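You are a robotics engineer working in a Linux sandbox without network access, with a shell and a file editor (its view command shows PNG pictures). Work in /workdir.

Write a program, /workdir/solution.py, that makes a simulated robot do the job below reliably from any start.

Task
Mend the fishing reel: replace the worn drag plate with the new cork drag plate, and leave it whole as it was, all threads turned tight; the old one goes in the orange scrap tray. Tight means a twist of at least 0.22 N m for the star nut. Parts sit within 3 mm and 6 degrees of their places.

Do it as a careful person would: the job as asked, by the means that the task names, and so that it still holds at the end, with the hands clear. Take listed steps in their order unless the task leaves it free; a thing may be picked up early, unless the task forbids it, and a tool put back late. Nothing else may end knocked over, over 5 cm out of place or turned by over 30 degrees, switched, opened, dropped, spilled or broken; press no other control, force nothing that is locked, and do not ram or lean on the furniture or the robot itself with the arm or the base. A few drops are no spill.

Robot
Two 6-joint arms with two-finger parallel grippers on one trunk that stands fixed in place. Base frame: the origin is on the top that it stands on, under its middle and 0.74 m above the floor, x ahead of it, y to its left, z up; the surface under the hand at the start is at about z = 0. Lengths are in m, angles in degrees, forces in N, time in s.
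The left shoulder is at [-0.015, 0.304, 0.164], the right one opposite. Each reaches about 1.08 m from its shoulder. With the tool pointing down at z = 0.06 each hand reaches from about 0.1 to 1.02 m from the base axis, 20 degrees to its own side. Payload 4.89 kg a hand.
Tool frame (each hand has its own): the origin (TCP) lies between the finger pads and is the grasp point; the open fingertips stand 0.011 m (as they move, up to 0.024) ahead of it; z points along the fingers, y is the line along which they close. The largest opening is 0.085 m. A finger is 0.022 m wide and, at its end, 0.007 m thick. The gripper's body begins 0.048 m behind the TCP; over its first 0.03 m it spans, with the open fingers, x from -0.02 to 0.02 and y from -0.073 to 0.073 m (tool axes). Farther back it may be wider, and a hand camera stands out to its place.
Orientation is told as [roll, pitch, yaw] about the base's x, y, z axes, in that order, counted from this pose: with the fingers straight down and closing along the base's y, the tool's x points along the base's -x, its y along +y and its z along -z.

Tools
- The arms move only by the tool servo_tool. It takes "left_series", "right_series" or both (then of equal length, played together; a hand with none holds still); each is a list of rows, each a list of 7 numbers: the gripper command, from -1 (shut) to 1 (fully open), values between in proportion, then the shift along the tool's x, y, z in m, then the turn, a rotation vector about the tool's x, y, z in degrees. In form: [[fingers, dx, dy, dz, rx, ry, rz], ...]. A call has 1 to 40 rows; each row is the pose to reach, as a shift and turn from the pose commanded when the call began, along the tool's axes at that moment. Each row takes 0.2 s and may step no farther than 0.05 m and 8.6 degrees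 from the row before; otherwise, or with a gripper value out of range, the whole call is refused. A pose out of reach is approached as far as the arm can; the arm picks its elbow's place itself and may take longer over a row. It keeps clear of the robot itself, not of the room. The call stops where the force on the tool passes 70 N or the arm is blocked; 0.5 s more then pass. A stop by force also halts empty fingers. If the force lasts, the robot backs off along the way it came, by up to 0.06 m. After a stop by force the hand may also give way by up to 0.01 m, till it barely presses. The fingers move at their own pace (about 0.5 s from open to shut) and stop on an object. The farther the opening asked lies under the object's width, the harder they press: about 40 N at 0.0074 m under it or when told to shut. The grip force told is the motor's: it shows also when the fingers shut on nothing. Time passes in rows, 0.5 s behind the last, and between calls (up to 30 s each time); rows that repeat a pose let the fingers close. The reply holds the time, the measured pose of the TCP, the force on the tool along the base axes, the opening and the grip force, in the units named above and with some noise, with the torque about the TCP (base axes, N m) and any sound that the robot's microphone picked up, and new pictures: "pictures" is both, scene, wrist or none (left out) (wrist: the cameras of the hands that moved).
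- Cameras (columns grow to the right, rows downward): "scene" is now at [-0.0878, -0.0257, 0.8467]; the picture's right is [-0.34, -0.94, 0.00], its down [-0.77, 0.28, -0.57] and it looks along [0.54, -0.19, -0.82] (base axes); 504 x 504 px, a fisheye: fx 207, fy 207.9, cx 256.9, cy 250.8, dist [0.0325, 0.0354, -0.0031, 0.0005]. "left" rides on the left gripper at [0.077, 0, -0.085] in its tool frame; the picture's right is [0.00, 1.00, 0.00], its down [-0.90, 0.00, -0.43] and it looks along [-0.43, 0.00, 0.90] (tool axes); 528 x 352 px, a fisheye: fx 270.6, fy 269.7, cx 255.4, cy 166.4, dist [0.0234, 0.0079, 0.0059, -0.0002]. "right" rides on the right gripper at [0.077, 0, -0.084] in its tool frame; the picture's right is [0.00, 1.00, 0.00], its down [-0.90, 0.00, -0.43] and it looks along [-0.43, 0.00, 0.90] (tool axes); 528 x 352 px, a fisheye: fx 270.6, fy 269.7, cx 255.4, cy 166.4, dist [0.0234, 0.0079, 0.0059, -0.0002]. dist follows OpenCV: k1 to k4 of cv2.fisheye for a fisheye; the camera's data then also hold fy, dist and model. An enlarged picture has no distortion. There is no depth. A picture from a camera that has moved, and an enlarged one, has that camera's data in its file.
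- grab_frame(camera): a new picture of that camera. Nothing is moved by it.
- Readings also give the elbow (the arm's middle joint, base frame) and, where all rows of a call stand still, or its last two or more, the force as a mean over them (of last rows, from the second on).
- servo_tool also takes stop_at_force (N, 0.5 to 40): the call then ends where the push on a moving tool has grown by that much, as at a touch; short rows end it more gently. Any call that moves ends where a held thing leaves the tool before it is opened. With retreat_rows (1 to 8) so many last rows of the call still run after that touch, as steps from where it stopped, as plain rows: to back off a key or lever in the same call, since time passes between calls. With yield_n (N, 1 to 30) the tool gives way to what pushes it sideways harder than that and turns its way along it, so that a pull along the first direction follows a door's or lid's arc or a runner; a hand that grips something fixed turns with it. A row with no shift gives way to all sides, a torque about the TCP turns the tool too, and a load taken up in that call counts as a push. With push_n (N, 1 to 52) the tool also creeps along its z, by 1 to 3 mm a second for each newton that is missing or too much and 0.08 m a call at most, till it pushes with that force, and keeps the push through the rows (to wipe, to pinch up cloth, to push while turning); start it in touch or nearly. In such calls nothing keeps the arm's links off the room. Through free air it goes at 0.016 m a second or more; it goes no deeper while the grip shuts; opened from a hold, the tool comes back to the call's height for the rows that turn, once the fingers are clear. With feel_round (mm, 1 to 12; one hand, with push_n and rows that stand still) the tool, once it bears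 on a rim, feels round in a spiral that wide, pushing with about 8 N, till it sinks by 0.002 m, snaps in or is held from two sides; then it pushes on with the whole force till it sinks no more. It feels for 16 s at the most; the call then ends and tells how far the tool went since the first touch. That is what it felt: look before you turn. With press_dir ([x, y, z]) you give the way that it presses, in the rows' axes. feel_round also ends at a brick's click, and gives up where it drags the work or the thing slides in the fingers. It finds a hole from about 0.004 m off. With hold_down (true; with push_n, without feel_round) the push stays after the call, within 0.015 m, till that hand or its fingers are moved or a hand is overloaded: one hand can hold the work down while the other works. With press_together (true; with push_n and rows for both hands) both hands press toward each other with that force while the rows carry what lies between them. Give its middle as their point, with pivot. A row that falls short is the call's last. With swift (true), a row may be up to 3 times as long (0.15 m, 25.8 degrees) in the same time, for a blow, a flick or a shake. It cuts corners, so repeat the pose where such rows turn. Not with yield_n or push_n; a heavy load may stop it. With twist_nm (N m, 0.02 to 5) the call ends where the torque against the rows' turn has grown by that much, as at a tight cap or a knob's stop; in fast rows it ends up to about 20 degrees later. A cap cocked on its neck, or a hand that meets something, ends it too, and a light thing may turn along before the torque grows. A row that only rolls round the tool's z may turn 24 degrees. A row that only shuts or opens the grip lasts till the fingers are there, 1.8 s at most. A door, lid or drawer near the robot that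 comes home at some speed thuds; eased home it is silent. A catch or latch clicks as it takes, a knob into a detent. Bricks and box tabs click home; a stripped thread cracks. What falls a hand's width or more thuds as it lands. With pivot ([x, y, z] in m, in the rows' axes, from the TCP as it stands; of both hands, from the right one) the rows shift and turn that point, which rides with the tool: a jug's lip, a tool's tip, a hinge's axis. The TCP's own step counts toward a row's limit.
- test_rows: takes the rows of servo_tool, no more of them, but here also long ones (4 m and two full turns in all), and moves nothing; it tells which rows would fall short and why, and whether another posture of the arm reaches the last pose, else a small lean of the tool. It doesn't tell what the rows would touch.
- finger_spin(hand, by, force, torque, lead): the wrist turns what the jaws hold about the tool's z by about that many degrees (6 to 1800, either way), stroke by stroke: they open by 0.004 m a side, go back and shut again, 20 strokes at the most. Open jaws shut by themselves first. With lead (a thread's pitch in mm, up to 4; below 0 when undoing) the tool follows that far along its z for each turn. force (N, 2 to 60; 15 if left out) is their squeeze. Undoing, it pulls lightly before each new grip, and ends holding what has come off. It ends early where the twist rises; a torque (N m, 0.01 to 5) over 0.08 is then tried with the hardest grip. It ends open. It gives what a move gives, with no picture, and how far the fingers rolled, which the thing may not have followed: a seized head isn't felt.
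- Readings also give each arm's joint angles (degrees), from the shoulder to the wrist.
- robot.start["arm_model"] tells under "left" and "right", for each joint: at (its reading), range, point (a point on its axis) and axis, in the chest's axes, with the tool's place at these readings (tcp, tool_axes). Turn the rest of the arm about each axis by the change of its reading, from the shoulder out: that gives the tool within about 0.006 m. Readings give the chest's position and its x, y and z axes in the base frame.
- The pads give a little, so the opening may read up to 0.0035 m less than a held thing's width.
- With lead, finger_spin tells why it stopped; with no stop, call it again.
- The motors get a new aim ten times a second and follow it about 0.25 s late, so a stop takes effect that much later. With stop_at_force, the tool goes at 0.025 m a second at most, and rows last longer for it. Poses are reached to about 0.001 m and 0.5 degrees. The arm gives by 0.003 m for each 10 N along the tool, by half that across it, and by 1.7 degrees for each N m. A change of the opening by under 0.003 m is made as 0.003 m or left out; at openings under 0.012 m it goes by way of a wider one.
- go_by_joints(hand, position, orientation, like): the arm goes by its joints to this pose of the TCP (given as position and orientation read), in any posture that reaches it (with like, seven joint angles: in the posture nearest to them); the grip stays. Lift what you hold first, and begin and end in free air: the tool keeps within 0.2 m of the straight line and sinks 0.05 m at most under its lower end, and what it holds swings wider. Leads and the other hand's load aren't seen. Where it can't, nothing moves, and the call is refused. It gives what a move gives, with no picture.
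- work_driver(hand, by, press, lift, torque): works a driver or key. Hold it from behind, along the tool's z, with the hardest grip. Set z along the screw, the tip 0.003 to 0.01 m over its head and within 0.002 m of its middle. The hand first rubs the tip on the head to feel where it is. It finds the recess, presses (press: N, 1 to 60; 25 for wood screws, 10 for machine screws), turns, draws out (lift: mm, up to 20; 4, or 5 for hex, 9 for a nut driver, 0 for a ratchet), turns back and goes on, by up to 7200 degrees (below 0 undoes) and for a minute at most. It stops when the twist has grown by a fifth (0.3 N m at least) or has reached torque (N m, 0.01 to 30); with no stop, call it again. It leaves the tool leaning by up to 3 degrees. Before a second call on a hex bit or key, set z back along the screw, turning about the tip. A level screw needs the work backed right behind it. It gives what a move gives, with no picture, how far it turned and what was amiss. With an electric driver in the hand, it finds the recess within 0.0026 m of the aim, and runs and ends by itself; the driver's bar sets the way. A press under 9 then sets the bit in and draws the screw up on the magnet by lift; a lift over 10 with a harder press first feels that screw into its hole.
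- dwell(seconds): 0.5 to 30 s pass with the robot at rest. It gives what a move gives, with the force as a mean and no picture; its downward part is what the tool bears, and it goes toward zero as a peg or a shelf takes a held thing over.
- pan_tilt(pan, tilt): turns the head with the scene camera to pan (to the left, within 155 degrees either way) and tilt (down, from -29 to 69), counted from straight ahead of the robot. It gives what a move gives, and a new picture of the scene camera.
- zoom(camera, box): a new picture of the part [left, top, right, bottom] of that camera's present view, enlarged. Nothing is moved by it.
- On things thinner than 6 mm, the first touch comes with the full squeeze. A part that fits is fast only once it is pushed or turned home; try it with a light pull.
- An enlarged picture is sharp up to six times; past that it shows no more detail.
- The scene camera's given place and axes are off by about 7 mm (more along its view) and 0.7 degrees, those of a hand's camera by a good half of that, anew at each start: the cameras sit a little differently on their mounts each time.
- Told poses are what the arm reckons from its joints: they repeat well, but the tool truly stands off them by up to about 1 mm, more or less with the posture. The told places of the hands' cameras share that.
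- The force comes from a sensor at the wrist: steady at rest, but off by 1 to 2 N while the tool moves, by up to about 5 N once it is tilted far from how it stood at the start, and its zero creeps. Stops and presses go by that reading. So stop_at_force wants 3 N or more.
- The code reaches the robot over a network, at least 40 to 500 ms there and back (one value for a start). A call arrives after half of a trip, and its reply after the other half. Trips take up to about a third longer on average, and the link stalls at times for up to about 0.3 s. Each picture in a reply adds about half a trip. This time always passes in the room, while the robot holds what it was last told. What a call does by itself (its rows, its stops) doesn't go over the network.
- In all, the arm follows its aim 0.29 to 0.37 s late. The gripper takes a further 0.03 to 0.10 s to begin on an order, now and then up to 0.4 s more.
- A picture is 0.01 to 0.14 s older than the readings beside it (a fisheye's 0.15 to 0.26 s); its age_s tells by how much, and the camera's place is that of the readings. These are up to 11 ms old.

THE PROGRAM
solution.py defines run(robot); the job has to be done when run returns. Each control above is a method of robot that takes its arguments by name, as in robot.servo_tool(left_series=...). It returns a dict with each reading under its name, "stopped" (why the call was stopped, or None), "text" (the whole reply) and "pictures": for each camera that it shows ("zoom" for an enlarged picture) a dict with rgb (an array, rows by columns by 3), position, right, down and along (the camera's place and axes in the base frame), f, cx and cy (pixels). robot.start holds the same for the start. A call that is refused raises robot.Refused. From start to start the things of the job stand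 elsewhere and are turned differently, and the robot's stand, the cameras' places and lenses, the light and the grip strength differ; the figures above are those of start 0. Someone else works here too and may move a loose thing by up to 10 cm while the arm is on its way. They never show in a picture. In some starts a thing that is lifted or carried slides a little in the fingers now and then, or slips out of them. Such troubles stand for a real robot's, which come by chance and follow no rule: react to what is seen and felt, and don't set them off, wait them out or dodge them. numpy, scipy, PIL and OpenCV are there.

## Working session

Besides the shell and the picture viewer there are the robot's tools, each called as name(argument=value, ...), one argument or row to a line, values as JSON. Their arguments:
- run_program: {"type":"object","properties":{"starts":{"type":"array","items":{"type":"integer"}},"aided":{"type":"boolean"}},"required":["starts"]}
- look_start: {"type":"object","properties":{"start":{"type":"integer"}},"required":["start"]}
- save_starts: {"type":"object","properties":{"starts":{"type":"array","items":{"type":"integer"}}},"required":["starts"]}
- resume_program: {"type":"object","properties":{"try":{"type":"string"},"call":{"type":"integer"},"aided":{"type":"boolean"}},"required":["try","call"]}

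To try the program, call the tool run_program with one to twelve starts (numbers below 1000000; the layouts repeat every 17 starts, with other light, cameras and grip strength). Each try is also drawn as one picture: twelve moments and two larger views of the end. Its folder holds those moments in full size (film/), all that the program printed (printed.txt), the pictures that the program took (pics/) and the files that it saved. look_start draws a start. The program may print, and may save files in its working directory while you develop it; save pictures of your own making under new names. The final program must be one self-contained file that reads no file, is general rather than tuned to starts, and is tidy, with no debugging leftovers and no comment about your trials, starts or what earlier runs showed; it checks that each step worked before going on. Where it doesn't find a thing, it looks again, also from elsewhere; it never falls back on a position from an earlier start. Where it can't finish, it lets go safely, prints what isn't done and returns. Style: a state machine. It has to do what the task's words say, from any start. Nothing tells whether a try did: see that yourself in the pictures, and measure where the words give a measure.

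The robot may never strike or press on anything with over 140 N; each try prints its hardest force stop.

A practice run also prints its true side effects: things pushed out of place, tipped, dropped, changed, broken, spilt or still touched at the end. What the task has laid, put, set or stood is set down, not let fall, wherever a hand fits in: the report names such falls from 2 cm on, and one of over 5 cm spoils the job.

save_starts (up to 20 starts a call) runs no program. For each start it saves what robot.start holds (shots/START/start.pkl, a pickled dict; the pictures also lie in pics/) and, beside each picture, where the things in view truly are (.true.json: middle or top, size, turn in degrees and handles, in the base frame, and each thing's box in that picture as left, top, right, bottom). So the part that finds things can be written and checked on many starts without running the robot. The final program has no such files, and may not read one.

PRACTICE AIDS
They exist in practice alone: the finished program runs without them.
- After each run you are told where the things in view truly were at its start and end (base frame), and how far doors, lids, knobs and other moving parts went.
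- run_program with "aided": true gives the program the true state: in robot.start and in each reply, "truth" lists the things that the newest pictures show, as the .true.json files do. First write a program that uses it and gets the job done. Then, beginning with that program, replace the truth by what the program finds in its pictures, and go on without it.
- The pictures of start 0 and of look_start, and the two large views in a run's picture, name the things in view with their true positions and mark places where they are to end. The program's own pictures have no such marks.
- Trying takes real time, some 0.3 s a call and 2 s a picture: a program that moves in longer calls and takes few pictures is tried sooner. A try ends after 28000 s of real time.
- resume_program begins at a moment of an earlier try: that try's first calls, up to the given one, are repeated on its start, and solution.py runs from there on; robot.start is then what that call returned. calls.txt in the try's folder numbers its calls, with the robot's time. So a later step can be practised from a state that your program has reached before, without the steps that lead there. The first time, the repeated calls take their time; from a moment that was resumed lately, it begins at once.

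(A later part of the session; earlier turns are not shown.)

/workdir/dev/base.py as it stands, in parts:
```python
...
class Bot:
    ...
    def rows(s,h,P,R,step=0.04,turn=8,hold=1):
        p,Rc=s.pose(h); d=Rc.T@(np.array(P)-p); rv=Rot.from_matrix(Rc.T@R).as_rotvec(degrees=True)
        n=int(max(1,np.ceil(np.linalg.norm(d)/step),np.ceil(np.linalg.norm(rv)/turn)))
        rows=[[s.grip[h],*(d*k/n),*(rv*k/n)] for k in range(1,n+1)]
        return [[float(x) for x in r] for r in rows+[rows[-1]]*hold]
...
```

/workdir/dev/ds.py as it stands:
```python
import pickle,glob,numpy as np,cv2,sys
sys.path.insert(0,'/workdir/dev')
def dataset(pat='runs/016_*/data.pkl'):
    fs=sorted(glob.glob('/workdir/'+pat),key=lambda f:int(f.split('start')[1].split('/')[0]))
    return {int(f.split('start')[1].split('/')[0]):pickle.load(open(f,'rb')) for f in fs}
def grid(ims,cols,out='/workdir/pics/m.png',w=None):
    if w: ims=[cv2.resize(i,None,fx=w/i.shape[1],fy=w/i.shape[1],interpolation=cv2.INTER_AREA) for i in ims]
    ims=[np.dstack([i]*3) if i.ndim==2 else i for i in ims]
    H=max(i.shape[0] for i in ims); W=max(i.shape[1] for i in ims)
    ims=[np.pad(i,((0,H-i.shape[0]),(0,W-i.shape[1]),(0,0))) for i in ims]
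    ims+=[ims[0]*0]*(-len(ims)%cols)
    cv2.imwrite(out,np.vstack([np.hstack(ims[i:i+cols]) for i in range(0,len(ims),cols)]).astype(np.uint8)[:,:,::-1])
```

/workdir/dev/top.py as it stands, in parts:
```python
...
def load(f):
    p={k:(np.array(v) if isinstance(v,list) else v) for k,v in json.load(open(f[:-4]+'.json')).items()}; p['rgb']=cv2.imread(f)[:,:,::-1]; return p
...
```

```bash
cd /workdir && cat > src/a_model.py <<'EOF'
"""Mend a fishing reel: swap its worn drag plate for the new cork one.

The right arm does the work and its hand camera does the measuring; the left arm keeps out of the way.
Lengths are in metres and angles in degrees. A part's place is the middle of its underside.
"""
from dataclasses import dataclass, field

import cv2
import numpy as np
from scipy.optimize import least_squares, minimize
from scipy.spatial.transform import Rotation

X, Y, Z = np.eye(3)


# ---------------------------------------------------------------- the reel and its parts

@dataclass(frozen=True)
class Part:
    """A round part that goes on the spindle. Heights count from its underside."""
    name: str
    radius: float
    height: float
    seat: float         # height above the table at which it sits on the reel
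    width: float        # between the pads
    tips: float         # height of the fingertips in a grip
    rings: tuple        # (radius, height) of the circular edges seen from above
    face: tuple         # (radius, height) of a circle on its top that shows its colour
    colour: str
    period: int = 0     # it can be gripped once in so many degrees; 0 for any way round
    grip_turn: int = 0  # the tool's yaw in a grip, counted from the part's


NUT = Part('star nut', 0.0235, 0.012, 0.103, 0.044, 0.0015, ((0.004, 0.012), (0.0095, 0.012)), (0.007, 0.012),
           'red', 60, 0)
COLLAR = Part('collar', 0.011, 0.012, 0.091, 0.022, 0.0015, ((0.0048, 0.012), (0.0102, 0.012)), (0.0075, 0.012),
              'brass')
SPOOL = Part('spool', 0.05, 0.047, 0.049, 0.032, 0.031, ((0.0047, 0.042), (0.0153, 0.042), (0.0495, 0.028)),
             (0.043, 0.028), 'grey', 180, 0)
WORN = Part('worn plate', 0.026, 0.009, 0.040, 0.052, 0.001, ((0.0255, 0.009),), (0.016, 0.009), 'dark')
CORK = Part('cork plate', 0.026, 0.009, 0.040, 0.052, 0.001, ((0.0046, 0.009), (0.025, 0.009)), (0.016, 0.009), 'cork')

SPINDLE_TOP = 0.1145
PITCH = 0.00125
DOT_CIRCLE, DOT_RADIUS, DOT_HEIGHT = 0.033, 0.00645, 0.028
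DOT_ANGLES = np.array([45, 90, 135, 225, 270, 315])
TRAY_HALF, TRAY_HEIGHT, TRAY_FLOOR = np.array([0.065, 0.055]), 0.02, 0.004
LEAFLET_HALF, LEAFLET_HEIGHT = np.array([0.21, 0.0965]), 0.265


@dataclass
class Pose:
    """Where a thing is and how it is turned about the vertical."""
    place: np.ndarray
    yaw: float = 0.0


# ---------------------------------------------------------------- geometry

def heading(angle):
    """Horizontal unit vectors at these angles from the x axis."""
    angle = np.radians(angle)
    return np.stack([np.cos(angle), np.sin(angle), np.zeros_like(angle)], -1)


def bearing(vector):
    return np.degrees(np.arctan2(vector[1], vector[0]))


def wrap(angle, period=360):
    return (angle + period / 2) % period - period / 2


def at_height(point, z):
    return np.array([point[0], point[1], z])


def span(a, b):
    """Horizontal distance between two points."""
    return float(np.hypot(a[0] - b[0], a[1] - b[1]))


def tool_axes(yaw, lean=0.0, roll=0.0):
    """The tool's axes as columns. A positive lean swings the fingertips to the camera's side."""
    return Rotation.from_euler('xyz', [roll, lean, yaw], degrees=True).as_matrix() @ np.diag([-1.0, 1.0, -1.0])


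def fingertip(opening):
    """How far the fingertips stand ahead of the TCP."""
    return np.sqrt(0.0575 ** 2 - (opening / 2 - 0.0057) ** 2) - 0.033


EOF
cat > src/b_view.py <<'EOF'
# ---------------------------------------------------------------- pictures

class View:
    """A picture with its camera: the place, and the rows right, down and along."""

    def __init__(self, picture, place=None, axes=None):
        self.lens = picture
        self.place = np.array(picture['position']) if place is None else place
        self.axes = np.array([picture[k] for k in ('right', 'down', 'along')]) if axes is None else axes
        self.image = cv2.GaussianBlur(picture['rgb'].astype(np.float32), (0, 0), 0.6)

    def project(self, points):
        x, y, z = np.moveaxis((points - self.place) @ self.axes.T, -1, 0)
        lens = self.lens
        if lens.get('model') == 'fisheye':
            off_axis = np.maximum(np.hypot(x, y), 1e-9)
            angle = np.minimum(np.arctan2(off_axis, z), 1.5)
            scale = angle * np.polyval([*lens['dist'][::-1], 1], angle ** 2) / off_axis
        else:
            scale = 1 / np.maximum(z, 1e-6)
        return np.stack([lens['cx'] + lens['f'] * x * scale, lens['cy'] + lens.get('fy', lens['f']) * y * scale], -1)

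    def colours(self, points):
        """The colours seen at a two-dimensional array of points; nan outside the picture."""
        pixels = np.clip(self.project(points), -9, 9999).astype(np.float32)
        return cv2.remap(self.image, pixels, None, cv2.INTER_LINEAR, borderValue=(np.nan,) * 3)

    def pixel_size(self, point):
        return np.linalg.norm(point - self.place) / self.lens['f']


def flat_grid(middle, half, step):
    """Points on the level plane through middle, with x along the columns and y along the rows."""
    ticks = np.arange(-round(half / step), round(half / step) + 1) * step
    return middle + ticks[None, :, None] * X + ticks[:, None, None] * Y


def has_colour(rgb, name):
    """Which of a two-dimensional array of colours are of that kind."""
    hue, saturation, value = np.moveaxis(cv2.cvtColor(np.nan_to_num(rgb) / 255, cv2.COLOR_RGB2HSV), -1, 0)
    hue = wrap(hue)
    low, high, paler, richer, darker, brighter = {
        'red': (-25, 8, 0.45, 1, 0.08, 1),
        'orange': (6, 24, 0.55, 1, 0.15, 1),
        'cork': (22, 50, 0.22, 0.75, 0.3, 1),
        'brass': (25, 75, 0.15, 1, 0.12, 1),
        'grey': (-180, 180, 0, 0.4, 0.2, 1),
        'dark': (-180, 180, 0, 1, 0.001, 0.42),
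        'paper': (-180, 180, 0, 0.2, 0.35, 1),
        'table': (95, 172, 0.12, 0.7, 0.08, 0.8),
    }[name]
    return ((low <= hue) & (hue <= high) & (paler <= saturation) & (saturation <= richer)
            & (darker <= value) & (value <= brighter))


def edge_strength(view, rings, places, blur):
    """For each place, how well each ring round it shows as an edge, from 0 to 1."""
    outward = heading(np.arange(0, 360, 9.0) + 2)
    strengths = []
    for radius, height in rings:
        middles = places[:, None] + height * Z
        inner, outer = (view.colours(middles + (radius + side) * outward) for side in (-blur, blur))
        step = np.linalg.norm(outer - inner, axis=-1) / (np.linalg.norm(outer + inner, axis=-1) + 40)
        step = np.nan_to_num(step)
        strengths.append(np.mean(step / (step + 0.06), axis=1))
    return np.array(strengths)


def fit_rings(view, rings, guess, freedoms):
    """Shift the rings from guess, by at most the vectors in freedoms, to where they lie best on edges.

    Returns the place and how much better the worst ring shows there than a little wider or narrower.
    """
    freedoms = np.array(freedoms)
    reach = np.linalg.norm(freedoms, axis=1)
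    directions = freedoms / reach[:, None]
    pixel = view.pixel_size(guess)
    step = max(min(reach.max() / 3, 0.001), pixel)
    place = guess
    while step > 0.00004:
        ticks = [np.arange(-np.ceil(r / step), np.ceil(r / step) + 1) * step for r in reach]
        places = place + np.stack(np.meshgrid(*ticks), -1).reshape(-1, len(reach)) @ directions
        strength = edge_strength(view, rings, places, max(0.7 * step, pixel))
        place = places[np.argmax(np.sqrt(strength).sum(0))]
        reach = np.minimum(reach, 1.5 * step)
        step /= 2.5
    blur, aside = max(1.3 * pixel, 0.0003), max(4 * pixel, 0.0016)
    on, wider, narrower = (edge_strength(view, [(r + d, h) for r, h in rings], place[None], blur)
                           for d in (0, aside, -aside))
    return place, float(np.min(on - np.minimum(wider, narrower)))


def colour_share(view, part, place):
    """How much of the part's face, if it lay there, has the part's colour."""
    radius, height = part.face
    circle = place + height * Z + radius * heading(np.arange(0, 360, 7.5))
    return float(has_colour(view.colours(circle[None]), part.colour).mean())


def part_yaw(view, part, place):
    """The direction of an arm of the nut, or of the spool's two knobs."""
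    if not part.period:
        return 0.0
    yaws = np.arange(0, part.period, 0.5)
    if part is NUT:
        arms = heading(yaws[:, None] + np.arange(0, 360, 60.0))
        points = np.concatenate([place + 0.0105 * Z + r * arms for r in np.linspace(0.015, 0.021, 7)], axis=1)
        match = has_colour(view.colours(points), 'red').mean(1)
    else:
        dots = place + DOT_HEIGHT * Z + DOT_CIRCLE * heading(yaws[:, None] + DOT_ANGLES)
        points = np.concatenate([dots + 0.8 * DOT_RADIUS * way for way in heading(np.arange(0, 360, 45.0))], axis=1)
        match = -np.log(np.nan_to_num(view.colours(points).max(-1), nan=100) + 20).mean(1)
    best = yaws[np.argmax(match)]
    near = wrap(yaws - best, part.period)
    weight = np.maximum(match - match.max() + 0.3 * np.ptp(match), 0) * (abs(near) < 20) + 1e-9
    return float(best + np.average(near, weights=weight))


def see_part(view, part, guess, freedoms):
    """The part's pose near guess, or None if it is not there."""
    place, edge = fit_rings(view, part.rings, guess, freedoms)
    if edge < 0.12 or colour_share(view, part, place) < 0.5:
        return None
    return Pose(place, part_yaw(view, part, place))


EOF
cat > dev/tv1.py <<'EOF'
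import sys,time; sys.path.insert(0,'dev')
from ds import *
exec(open('src/a_model.py').read()+open('src/b_view.py').read())
A0=np.array([[0,1,0],[-0.9026,0,-0.4305],[-0.4305,0,0.9026]])
fix=np.r_[np.array([1.3,0,-3.0])/1000,np.radians([.07,.1,.36])]
S=np.array([0.18035,-0.10278,0])
def view(f):
    z,p,(P,R),w=pickle.load(open(f,'rb')); A=A0@R.T
    return View(z,P+R@[.077,0,-.084]+A.T@fix[:3],Rotation.from_rotvec(fix[3:]).as_matrix().T@A),P,R
def overlay(v,part,pl,yaw=None):
    im=(255*(v.lens['rgb']/255.)**.6).astype(np.uint8).copy()
    for r,h in part.rings:
        for u in v.project(pl+h*Z+r*heading(np.arange(0,360,15.))): cv2.circle(im,tuple(int(round(a)) for a in u),1,(255,0,255),-1)
    if yaw is not None and part.period:
        a,b=v.project(np.array([pl+part.face[1]*Z,pl+part.face[1]*Z+part.radius*heading(yaw)])).astype(int); cv2.line(im,tuple(a),tuple(b),(0,255,255),1)
    return im
if __name__=='__main__':
  ims=[]
  for f,part,z,held in [('008_start0/nut_table',NUT,0,0),('008_start0/nut_held',NUT,.0235,1),('011_start0/collar_table',COLLAR,0,0),('011_start0/collar_held',COLLAR,.026,1),('008_start0/collar_on',COLLAR,.091,0),('008_start0/collar_grip',COLLAR,.091,0),('011_start0/spool_table',SPOOL,0,0),('011_start0/spool_held',SPOOL,.055,1),('011_start0/spool_on',SPOOL,.049,0),('011_start0/spool_grip',SPOOL,.049,0),('011_start0/old_on',WORN,.04,0),('011_start0/old_on2',WORN,.04,0)]:
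    v,P,R=view('runs/%s.pkl'%f); g=P-z*Z if held else at_height(P,z); t=time.time()
    ray=(g+part.rings[0][1]*Z-v.place); ray/=np.linalg.norm(ray)
    pl,e=fit_rings(v,part.rings,g,[.003*X,.003*Y,.005*ray] if held else [.015*X,.015*Y]); yaw=part_yaw(v,part,pl)
    print(f,np.round((pl-g)*1000,2),np.round((pl-S)[:2]*1000,2),'edge %.2f col %.2f yaw %.1f  %.2fs'%(e,colour_share(v,part,pl),yaw,time.time()-t))
    ims.append(overlay(v,part,pl,yaw))
  grid(ims,4,w=480)
EOF
python dev/tv1.py
```

```text
008_start0/nut_table [-0.22 -0.4   0.  ] [ 148.03 -148.72] edge 0.27 col 1.00 yaw 10.0  0.05s
008_start0/nut_held [-3.07 -3.04  4.3 ] [-2.22 -4.56] edge 0.67 col 1.00 yaw 44.7  0.07s
011_start0/collar_table [0.92 0.   0.  ] [ 219.57 -177.02] edge 0.65 col 1.00 yaw 0.0  0.04s
011_start0/collar_held [ 0.54  0.67 -0.01] [-0.81  0.75] edge 0.46 col 1.00 yaw 0.0  0.08s
008_start0/collar_on [ 1.3  -0.26  0.  ] [0.15 0.12] edge 0.55 col 0.81 yaw 0.0  0.04s
008_start0/collar_grip [1.06 0.7  0.  ] [-0.19  0.18] edge 0.50 col 0.77 yaw 0.0  0.04s
011_start0/spool_table [-1.03 -0.13  0.  ] [ 317.32 -247.65] edge 0.54 col 1.00 yaw 4.1  0.06s
011_start0/spool_held [ 0.86 -0.67  0.3 ] [-0.59  0.01] edge 0.46 col 0.85 yaw 134.8  0.11s
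011_start0/spool_on [ 1.6 -0.6  0. ] [ 0.15 -0.22] edge 0.33 col 0.96 yaw 134.9  0.06s
011_start0/spool_grip [ 1.06 -0.84  0.  ] [-0.19 -0.16] edge 0.37 col 0.85 yaw 134.7  0.06s
011_start0/old_on [-0.7  -1.22  0.  ] [-0.55 -0.34] edge 0.40 col 1.00 yaw 0.0  0.02s
011_start0/old_on2 [-0.56 -1.4   0.  ] [-0.61 -0.02] edge 0.48 col 1.00 yaw 0.0  0.02s
```

View /workdir/pics/m.png

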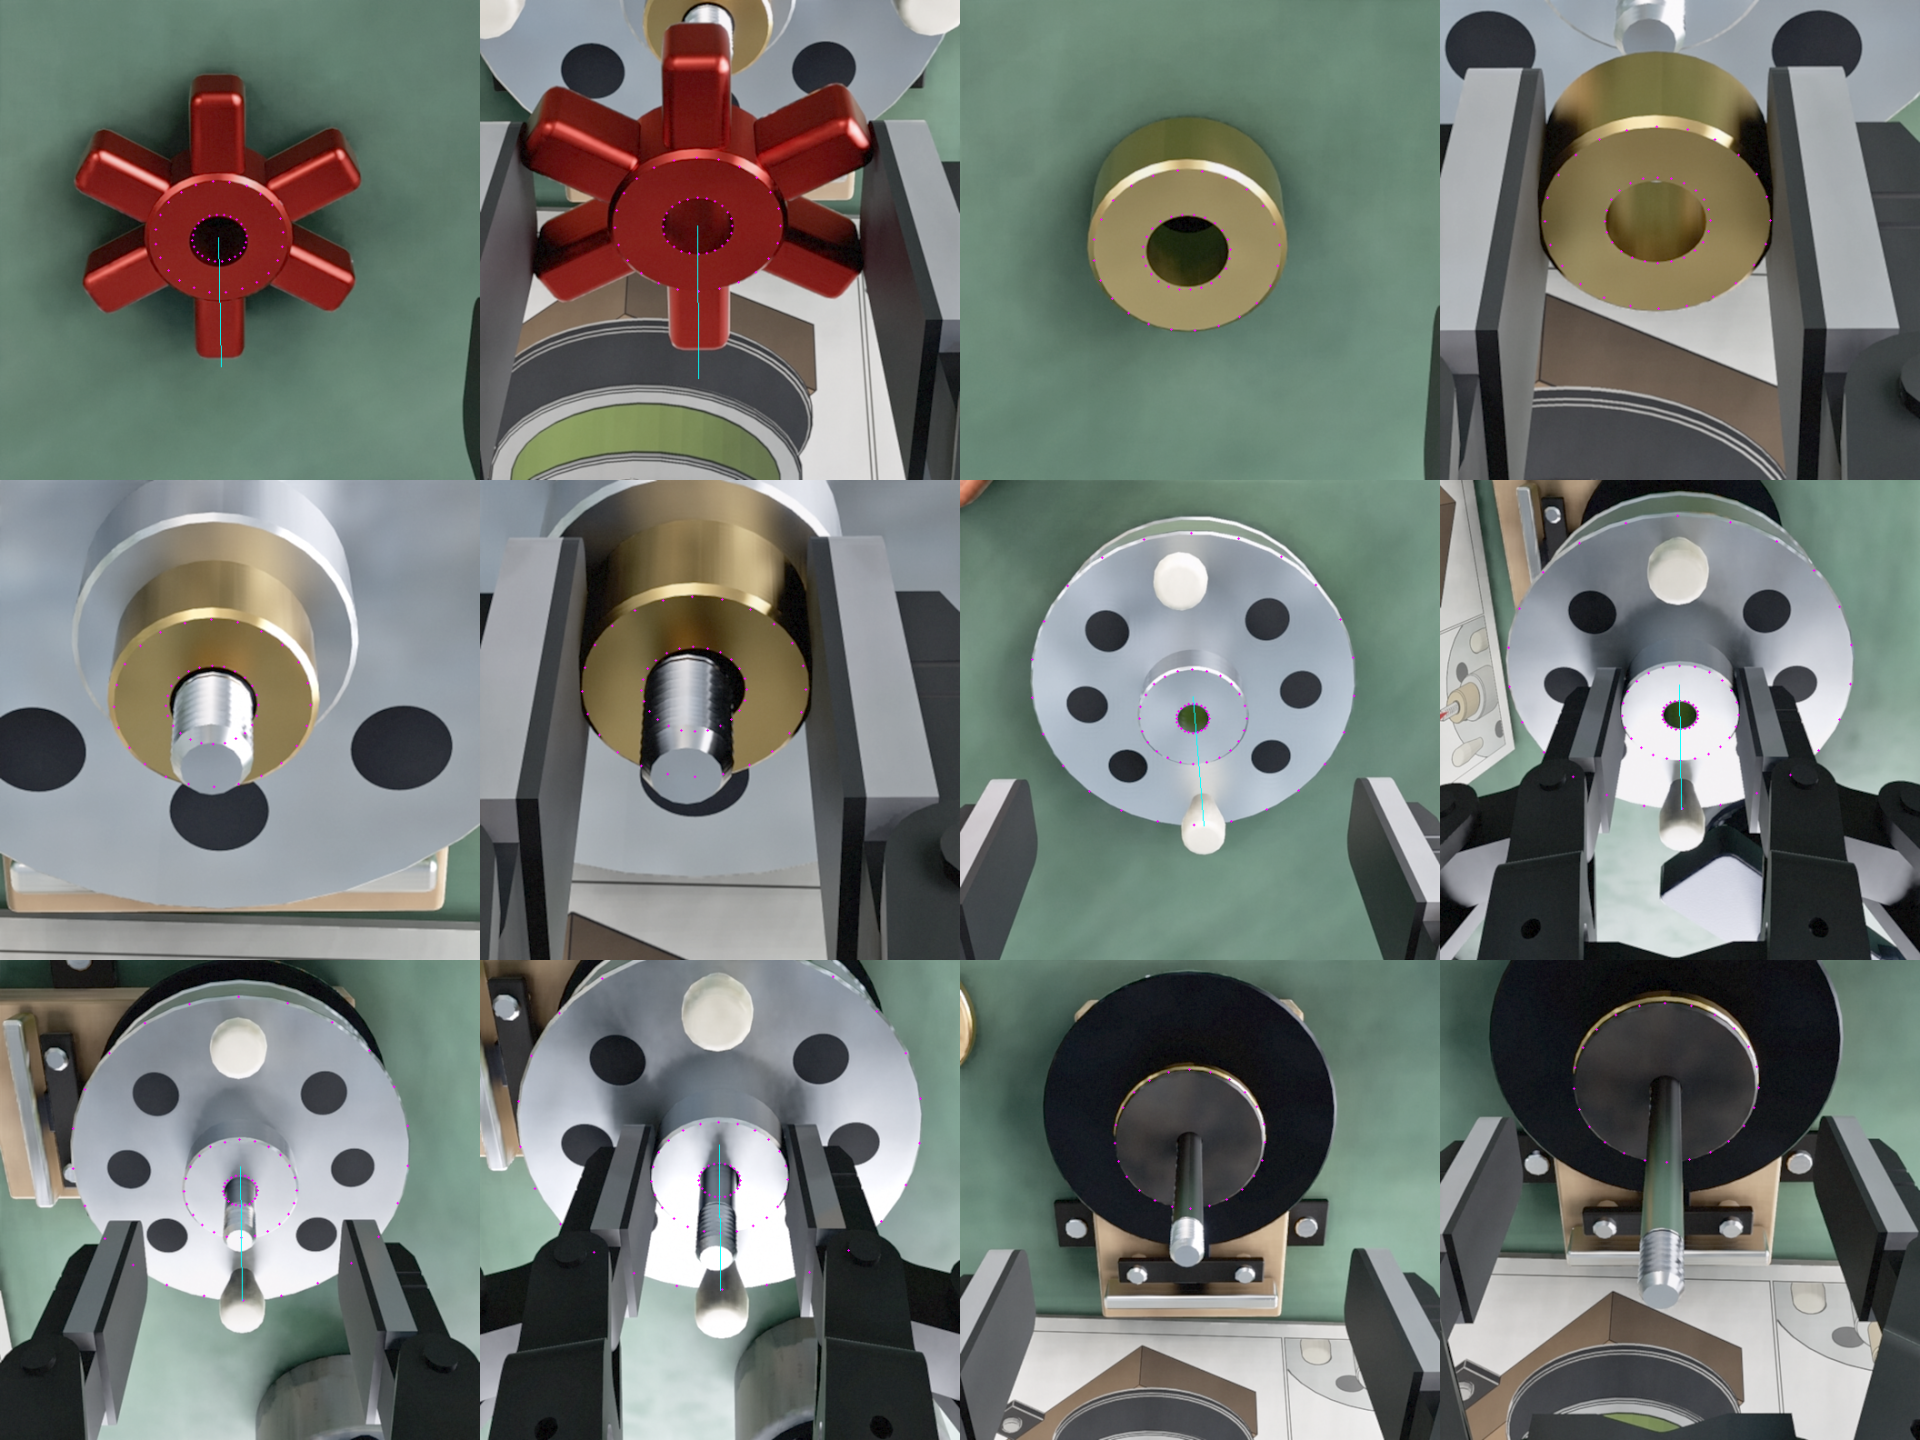

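```bash
cd /workdir && cat > dev/tv2.py <<'EOF'
exec(open('dev/tv1.py').read().split("if __name__")[0])
def radii(v,g,h,lo,hi,name):
    best=[]
    for r in np.arange(lo,hi,.00005):
        pl,e=fit_rings(v,[(r,h)],g,[.0012*X,.0012*Y]); best.append((edge_strength(v,[(r,h)],pl[None],v.pixel_size(g)*.8)[0,0],r,pl))
    s=np.array([b[0] for b in best]); i=np.argmax(s); print(name,'r %.2f'%(best[i][1]*1000),np.round((best[i][2]-g)*1000,2),' '.join('%d'%(100*x) for x in s))
for f,part,z in [('008_start0/nut_table',NUT,0),('011_start0/collar_table',COLLAR,0),('011_start0/spool_table',SPOOL,0),('011_start0/old_on',WORN,.04)]:
    v,P,R=view('runs/%s.pkl'%f); g,_=fit_rings(v,part.rings,at_height(P,z),[.01*X,.01*Y])
    for r,h in part.rings: radii(v,g,h,r-.0007,r+.0011,f+str(r))
EOF
python dev/tv2.py
```

```text
008_start0/nut_table0.004 r 4.25 [ 0.64 -0.06  0.  ] 48 49 48 49 48 49 51 51 52 52 54 55 55 63 70 76 80 82 83 84 83 81 78 74 67 58 48 43 40 38 37 35 33 33 30 30 29
008_start0/nut_table0.0095 r 10.25 [ 0.62 -0.06  0.  ] 28 28 26 26 26 28 28 29 29 30 30 30 30 31 31 32 32 33 34 35 35 35 35 38 41 50 56 61 64 64 63 59 60 58 56 53
011_start0/collar_table0.0048 r 4.45 [-0.16  0.06  0.  ] 49 51 53 57 69 81 86 88 87 85 80 71 56 43 40 38 36 34 32 31 30 29 27 27 25 25 25 25 23 23 22 23 22 21 21 21 21
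011_start0/collar_table0.0102 r 10.90 [-0.74  0.    0.  ] 28 28 28 29 30 30 30 31 31 32 35 39 49 60 67 70 69 65 57 53 50 46 47 54 60 66 70 72 73 70 68 64 56 45 41 40
011_start0/spool_table0.0047 r 4.40 [0.1  0.06 0.  ] 77 80 83 85 86 87 87 88 88 87 87 86 85 83 81 78 75 70 64 55 46 37 41 40 38 38 36 36 35 34 33 32 31 30 30 30 29
011_start0/spool_table0.0153 r 16.05 [-0.3   0.06  0.  ] 32 33 35 36 37 38 44 48 52 55 57 58 58 58 57 55 55 54 53 54 54 55 55 56 57 57 57 58 59 59 58 56 53 49 44 39
011_start0/spool_table0.0495 r 49.70 [-0.34  0.1   0.  ] 48 53 58 62 65 68 69 71 72 72 72 72 71 72 74 75 76 76 77 76 76 75 73 71 68 65 60 55 50 50 49 47 46 46 46 45
011_start0/old_on0.0255 r 25.95 [-0.4 -0.5  0. ] 67 67 68 68 68 68 68 69 70 70 73 74 75 76 76 76 76 76 75 75 77 78 79 79 79 78 78 76 75 73 72 69 67 65 62 59
```

```bash
cd /workdir && python - <<'EOF'
s=open('src/a_model.py').read()
s=s.replace("((0.004, 0.012), (0.0095, 0.012))","((0.00425, 0.012), (0.01025, 0.012))").replace("((0.0048, 0.012), (0.0102, 0.012))","((0.00445, 0.012), (0.01025, 0.012))").replace("((0.0047, 0.042), (0.0153, 0.042), (0.0495, 0.028))","((0.0044, 0.042), (0.0152, 0.042), (0.0496, 0.028))").replace("((0.0255, 0.009),)","((0.0257, 0.009),)").replace("((0.0046, 0.009), (0.025, 0.009))","((0.0044, 0.009), (0.0255, 0.009))")
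open('src/a_model.py','w').write(s)
s=open('src/b_view.py').read()
s=s.replace('''    def colours(self, points):
        """The colours seen at a two-dimensional array of points; nan outside the picture."""
        pixels = np.clip(self.project(points), -9, 9999).astype(np.float32)
        return cv2.remap(self.image, pixels, None, cv2.INTER_LINEAR, borderValue=(np.nan,) * 3)
''','''    def sample(self, image, points):
        """What an image like this view's holds at a two-dimensional array of points; nan outside it."""
        pixels = np.clip(self.project(points), -9, 9999).astype(np.float32)
        return cv2.remap(image, pixels, None, cv2.INTER_LINEAR, borderValue=(np.nan,) * 3)

    def colours(self, points):
        return self.sample(self.image, points)
''')
open('src/b_view.py','w').write(s)
EOF
cat > src/c_find.py <<'EOF'
# ---------------------------------------------------------------- finding things on the table

BENCH = np.array([0.33, -0.25, 0.0])     # middle of the part of the table that is searched
BENCH_HALF, CELL = 0.5, 0.002


def blobs(mask, grid, least, most):
    """The middle and the points of each patch of the mask with an area between least and most, largest first."""
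    count, labels, stats, _ = cv2.connectedComponentsWithStats(mask.astype(np.uint8))
    areas = stats[:, cv2.CC_STAT_AREA] * CELL ** 2
    patches = [grid[labels == k] for k in np.argsort(-areas) if k > 0 and least <= areas[k] <= most]
    return [(points.mean(0), points) for points in patches]


def colour_blobs(view, colour, z, least, most):
    grid = flat_grid(BENCH + z * Z, BENCH_HALF, CELL)
    mask = has_colour(view.colours(grid), colour).astype(np.uint8)
    return blobs(cv2.morphologyEx(mask, cv2.MORPH_CLOSE, np.ones((3, 3))), grid, least, most)


def match_dots(view, guess, reach):
    """The spool's pose near guess that best fits its black dots, and how dark they are there."""
    places = flat_grid(guess + DOT_HEIGHT * Z, reach, 0.0015).reshape(-1, 3)
    angles = np.arange(0, 360, 5)

    def brightness(radius):
        return np.nan_to_num(view.colours(places[:, None] + radius * heading(angles)).max(-1))

    flange = np.percentile(brightness(0.0445), 30, axis=1)[:, None] + 1
    dark = np.mean([np.clip(1 - brightness(DOT_CIRCLE + d) / flange, 0, 1) for d in (-0.0045, 0, 0.0045)], axis=0)
    dots = (angles[:36, None] + DOT_ANGLES) // 5
    match = np.mean([dark[:, (dots + k) % 72] for k in (-1, 0, 1)], axis=(0, 3))
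    match -= np.mean([dark[:, (dots + k) % 72] for k in (-4, 4)], axis=(0, 3))
    place, yaw = np.unravel_index(np.argmax(match), match.shape)
    return Pose(places[place] - DOT_HEIGHT * Z, float(angles[yaw])), float(match.max())


def find_reel(views):
    """The spool under a red star that shows in two views; pictures of it on the leaflet lie at other heights."""
    best, best_match = None, 0.25
    for view in views:
        for star, _ in colour_blobs(view, 'red', NUT.seat + NUT.height, 3e-4, 25e-4):
            fits = [match_dots(other, at_height(star, SPOOL.seat), 0.018) for other in views]
            fits.sort(key=lambda fit: -fit[1])
            if fits[1][1] > best_match:
                best, best_match = fits[0][0], fits[1][1]
    return best


def find_tray(view):
    for _, points in colour_blobs(view, 'orange', TRAY_HEIGHT / 2, 0.006, 0.025):
        middle, size, angle = cv2.minAreaRect(points[:, :2].astype(np.float32))
        if np.all(abs(np.sort(size)[::-1] - 2 * TRAY_HALF - 0.006) < 0.018):
            return Pose(at_height(middle, 0), angle if size[0] > size[1] else angle + 90)
    return None


def find_leaflet(views):
    """The pose of the folded leaflet: its near face is paper up to its border and no farther."""
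    along, up = np.linspace(-0.9, 0.9, 9), np.linspace(0.1, 0.9, 5)

    def border(inset):
        """Points of the face this far inside its border, as (along the ridge, across it, up)."""
        u, t = 1 - inset / LEAFLET_HALF[0], inset / LEAFLET_HEIGHT
        face = np.array([(a, b) for a in along for b in (t, 1 - t)] + [(a, b) for a in (-u, u) for b in up])
        return np.c_[face[:, 0] * LEAFLET_HALF[0], (face[:, 1] - 1) * LEAFLET_HALF[1], face[:, 1] * LEAFLET_HEIGHT]

    papers = [has_colour(view.image, 'paper').astype(np.float32) for view in views]
    best, half, yaws = Pose(BENCH + 0.1 * X, -90.0), 0.36, np.arange(-90, 90, 6.0)
    for step in (0.02, 0.008, 0.003):
        places, fits = flat_grid(best.place, half, step).reshape(-1, 1, 3), []
        for yaw in best.yaw + yaws:
            axes = np.array([heading(yaw), heading(yaw + 90), Z])
            match = sum(np.nan_to_num(view.sample(paper, places + border(step) @ axes)
                                      - view.sample(paper, places + border(-step) @ axes)).mean(1)
                        for view, paper in zip(views, papers))
            fits.append((match.max(), Pose(places[np.argmax(match), 0], yaw)))
        match, best = max(fits, key=lambda fit: fit[0])
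        half, yaws = 1.5 * step, np.linspace(-1, 1, 7) * 300 * step
    return best if match > 0.3 else None


def bare_table(views):
    """For each point of the bench, whether some view shows the bare table there."""
    grid = flat_grid(BENCH, BENCH_HALF, CELL)
    bare = np.any([has_colour(view.colours(grid), 'table') for view in views], axis=0).astype(np.uint8)
    return cv2.medianBlur(bare, 3)


EOF
cat > dev/tv3.py <<'EOF'
import sys,time; sys.path.insert(0,'dev')
from ds import *
exec(''.join(open('src/'+f).read() for f in('a_model.py','b_view.py','c_find.py')))
D=dataset(); ims=[]
for s,d in D.items():
    vs=[View(d[k][0]) for k in('scene_zoom','w0','w1')]; T=d['truth']; t=time.time()
    def err(p,n,per): return 'None' if p is None else '%s %.0f'%(np.round((p.place[:2]-T[n]['centre'][:2])*1000).astype(int),wrap(p.yaw-T[n]['yaw'],per))
    reel=find_reel(vs); leaf=find_leaflet(vs[:1]); leaf2=find_leaflet(vs)
    ms=['%.2f'%match_dots(v,reel.place,.015)[1] for v in vs]
    cork=[[np.round((c[:2]-T['new cork drag plate']['centre'][:2])*1000).astype(int).tolist() for c,_ in colour_blobs(v,'cork',.009,8e-4,35e-4)] for v in vs[1:]]
    print(s,'reel',err(reel,'star nut',180),ms,'leaf',err(leaf,'reel leaflet',180),err(leaf2,'reel leaflet',180),'tray',[err(find_tray(v),'orange scrap tray',180) for v in vs],cork,'%.1fs'%(time.time()-t))
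    ims.append(bare_table(vs)[::-1,::-1].T*255)
grid(ims,6,w=320)
EOF
python dev/tv3.py
```

```text
0 reel [  0 -12] 0 ['0.61', '0.48', '0.58'] leaf None [-2  3] -0 tray ['[ 1 -8] 2', '[ 2 -3] -0', '[ 4 -1] 0'] [[[0, -4], [195, 352]], [[2, -2], [237, 110]]] 4.3s
1 reel [-2  4] 0 ['0.58', '0.59', '0.64'] leaf [-12  10] 0 [0 4] -1 tray ['[-1  1] -0', '[1 4] 0', '[-5  5] 0'] [[[368, 532], [1, 5], [148, 227]], [[-3, 6], [257, 322], [420, 272], [148, 221]]] 4.1s
2 reel [1 6] 0 ['0.55', '0.53', '0.62'] leaf [-13   1] -0 [-3  7] -5 tray ['[-6  0] -0', '[7 3] 1', '[7 7] 1'] [[[401, 521], [4, 0]], [[4, 5]]] 4.2s
3 reel [-2 -1] 0 ['0.55', '0.62', '0.69'] leaf [-10   9] 0 [-8  7] -1 tray ['[-7  6] -1', '[-1  1] -1', '[-2 -2] 1'] [[[-4, 3], [403, 544], [244, 359], [352, 509]], [[-3, 1], [228, 337], [71, 227]]] 4.0s
4 reel [-7 -5] 0 ['0.65', '0.44', '0.59'] leaf [-16   7] -1 [0 6] -4 tray ['[-5 -6] -1', '[2 1] -1', '[5 2] -1'] [[[7, -1], [149, 343], [312, 174], [396, 438], [389, 310], [417, 235], [478, 354], [290, 306], [365, 180], [447, 258], [348, 495]], [[5, 3], [519, 195], [306, 288], [419, 265], [383, 161], [443, 202]]] 4.6s
6 reel [ 1 -1] 0 ['0.45', '0.50', '0.56'] leaf [17 -7] 0 [ 2 -4] 0 tray ['[ 19 -13] 0', '[ 1 -2] -0', '[ 2 -4] 0'] [[[0, 1], [203, -200]], [[-1, 0]]] 3.8s
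8 reel [ 6 -8] 0 ['0.58', '0.54', '0.60'] leaf [38 43] -4 [ 8 -5] -2 tray ['None', '[-2 -5] -1', '[ 3 -4] -0'] [[[405, 234], [374, 105], [291, 249], [-5, -10], [342, 221], [310, 83]], [[331, 52], [7, -9], [295, -2], [294, 175], [304, 118]]] 4.5s
10 reel [ 1 -1] 0 ['0.44', '0.51', '0.47'] leaf [  2 -19] 1 [  2 -17] 1 tray ['[ -3 -17] -1', '[ 0 -2] -0', '[ 4 -1] 0'] [[[1, -3], [223, -244], [43, -118]], [[196, -109], [3, 0], [242, -290], [45, -113], [449, -361]]] 3.7s
11 reel [0 6] 0 ['0.63', '0.65', '0.71'] leaf [-3  6] 0 [5 9] 0 tray ['None', '[4 5] 0', '[1 4] 1'] [[[4, 4], [482, 516]], [[0, 6], [330, 314]]] 4.8s
13 reel [ 1 -3] 0 ['0.44', '0.51', '0.48'] leaf [-17   7] 0 [-3  2] 0 tray ['[-13   4] 0', '[4 1] 0', '[3 2] 0'] [[[1, -1]], [[-1, 3], [511, 98], [296, 144]]] 3.9s
15 reel [4 0] 0 ['0.57', '0.53', '0.59'] leaf [67 16] -1 [ 3 -1] -1 tray ['None', '[3 1] 0', '[1 4] 0'] [[[70, 435], [131, 259], [1, -4], [137, 303], [19, 160], [118, 120], [-127, 180]], [[153, 78], [-2, 1], [21, 147], [140, 212]]] 4.5s
16 reel [3 5] 0 ['0.48', '0.49', '0.48'] leaf [  4 -10] -1 [5 1] -2 tray ['None', '[0 4] -1', '[-4  6] -1'] [[[4, 5], [346, -11], [332, 123], [200, 198]], [[361, -42], [-1, 6], [550, -157], [605, 177], [196, 200], [516, -23]]] 4.2s
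```

View /workdir/pics/m.png

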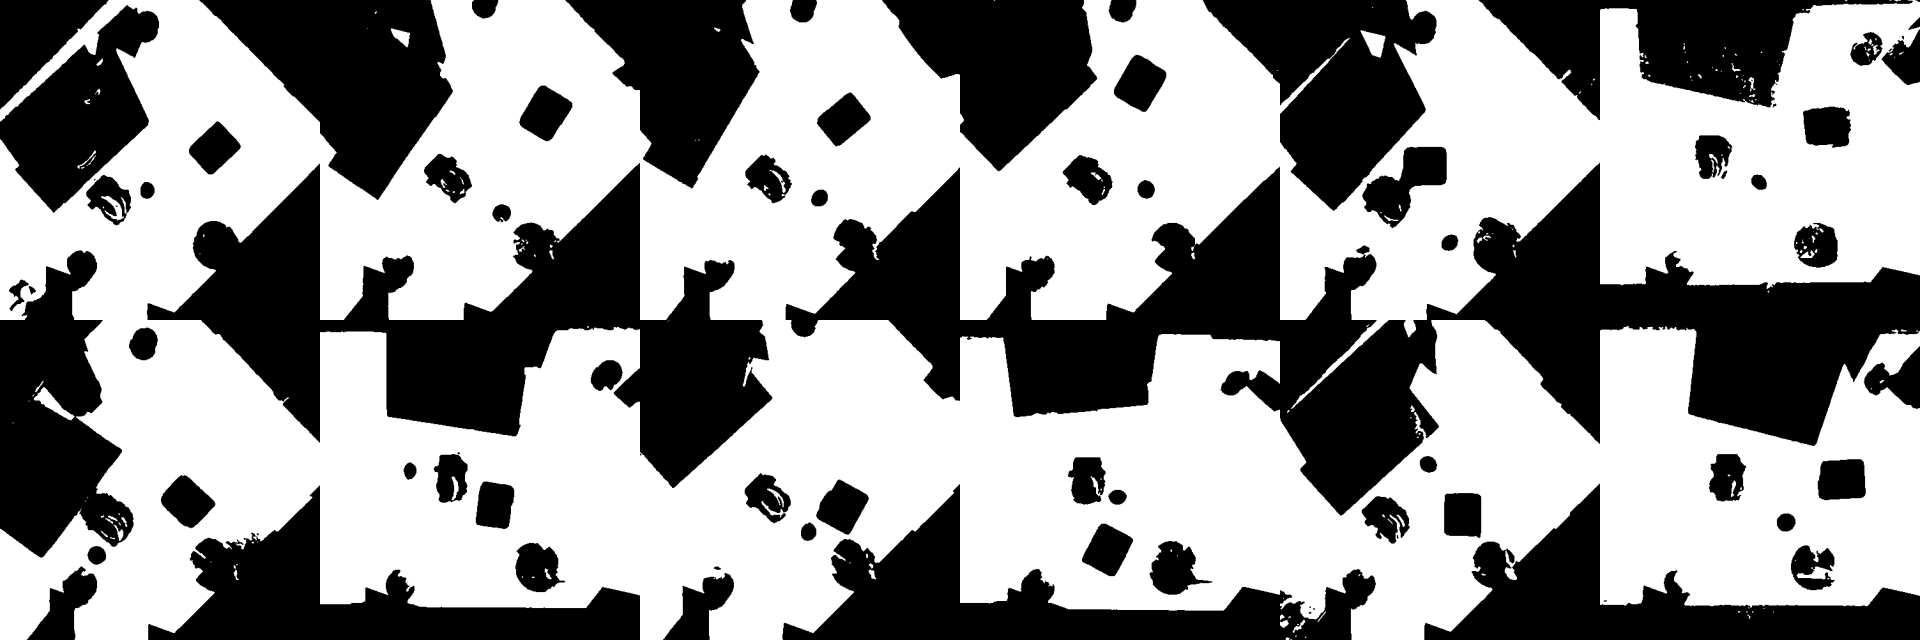

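```bash
cd /workdir && cat > dev/tv4.py <<'EOF'
import sys,time; sys.path.insert(0,'dev')
from ds import *
exec(''.join(open('src/'+f).read() for f in('a_model.py','b_view.py','c_find.py')))
D=dataset(); 
def hsv(c): h=cv2.cvtColor(np.float32(c).reshape(1,1,3)/255,cv2.COLOR_RGB2HSV)[0,0]; return '%3d %.2f %.2f'%tuple(h)
for s,d in D.items():
    T=d['truth']; out=[]
    for k in('scene_zoom','w1'):
        v=View(d[k][0]); g=flat_grid(np.array([.3,-.3,0]),.2,.004); c=v.colours(g).reshape(-1,3); c=c[~np.isnan(c[:,0])]
        green=c[(c[:,1]>c[:,0]*1.05)&(c[:,1]>c[:,2])]; m=np.median(green,0)
        gain=np.array([.68,1,.78])*m[1]/m
        L=T['reel leaflet']; ax=np.array([heading(L['yaw']),heading(L['yaw']+90),Z]); pts=at_height(L['centre'],0)+np.array([[u,-.0965*(1-t),.265*t] for u in np.linspace(-.19,.19,30) for t in np.linspace(.05,.9,20)])@ax
        p=v.colours(pts[None])[0]; p=p[~np.isnan(p[:,0])]; p=p[p.sum(1)>np.percentile(p.sum(1),60)]; p=np.median(p,0)
        pl=np.nanmedian(v.colours((at_height(T['new cork drag plate']['centre'],.009)+.015*heading(np.arange(0,360,20.)))[None])[0],0)
        out.append('%s tab %s paper %s -> %s cork %s -> %s'%(k[:2],np.round(m/m[1],2)[::2],hsv(p),hsv(p*gain),hsv(pl)[:8],hsv(pl*gain)[:8]))
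    print(s,' | '.join(out))
EOF
python dev/tv4.py
```

```text
0 sc tab [0.63 0.83] paper 181 0.05 0.84 ->  42 0.08 0.86 cork  37 0.44 ->  33 0.51 | w1 tab [0.68 0.81] paper  37 0.04 0.72 ->  48 0.07 0.71 cork  33 0.48 ->  34 0.50
1 sc tab [0.7  0.73] paper  55 0.09 0.72 -> 104 0.02 0.72 cork 191 0.05 -> 213 0.13 | w1 tab [0.73 0.74] paper  41 0.12 0.72 -> 119 0.04 0.69 cork  34 0.50 ->  39 0.43
2 sc tab [0.69 0.74] paper  50 0.10 0.74 ->  54 0.04 0.73 cork  32 0.53 ->  32 0.50 | w1 tab [0.68 0.77] paper  73 0.07 0.74 ->  70 0.05 0.74 cork  36 0.49 ->  35 0.49
3 sc tab [0.72 0.72] paper  34 0.14 0.73 ->  63 0.01 0.69 cork 201 0.42 -> 206 0.49 | w1 tab [0.71 0.74] paper  46 0.10 0.78 ->  93 0.03 0.76 cork  36 0.48 ->  38 0.43
4 sc tab [0.65 0.73] paper  53 0.09 0.62 ->  10 0.07 0.65 cork  35 0.48 ->  30 0.46 | w1 tab [0.73 0.69] paper  34 0.18 0.58 -> 352 0.01 0.54 cork  33 0.53 ->  35 0.43
6 sc tab [0.68 0.7 ] paper  47 0.16 0.72 ->  22 0.06 0.72 cork  34 0.53 ->  32 0.48 | w1 tab [0.6  0.75] paper 102 0.07 0.64 ->  20 0.11 0.69 cork  36 0.49 ->  27 0.54
8 sc tab [0.68 0.72] paper  41 0.14 0.63 ->  22 0.08 0.63 cork  32 0.57 ->  30 0.54 | w1 tab [0.69 0.72] paper  42 0.17 0.68 ->  38 0.08 0.67 cork  32 0.57 ->  31 0.52
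10 sc tab [0.7  0.77] paper  48 0.05 0.89 -> 102 0.03 0.88 cork  55 0.23 ->  63 0.20 | w1 tab [0.71 0.76] paper  45 0.08 0.79 ->  91 0.03 0.78 cork  40 0.32 ->  44 0.27
11 sc tab [0.69 0.72] paper  52 0.10 0.74 ->  43 0.02 0.74 cork 193 0.32 -> 202 0.38 | w1 tab [0.68 0.75] paper  56 0.07 0.72 ->  41 0.04 0.72 cork  36 0.48 ->  34 0.46
13 sc tab [0.69 0.73] paper  48 0.11 0.80 ->  59 0.03 0.79 cork  36 0.55 ->  36 0.50 | w1 tab [0.7  0.72] paper  48 0.13 0.62 ->  55 0.03 0.61 cork  31 0.60 ->  30 0.55
15 sc tab [0.72 0.73] paper  43 0.10 0.87 -> 171 0.03 0.85 cork  38 0.45 ->  41 0.37 | w1 tab [0.72 0.75] paper  50 0.08 0.80 -> 146 0.04 0.80 cork  39 0.44 ->  43 0.38
16 sc tab [0.72 0.72] paper  43 0.09 0.95 -> 195 0.04 0.94 cork  30 0.11 -> 247 0.02 | w1 tab [0.7  0.73] paper  74 0.06 0.86 -> 191 0.05 0.86 cork  40 0.45 ->  41 0.39
```

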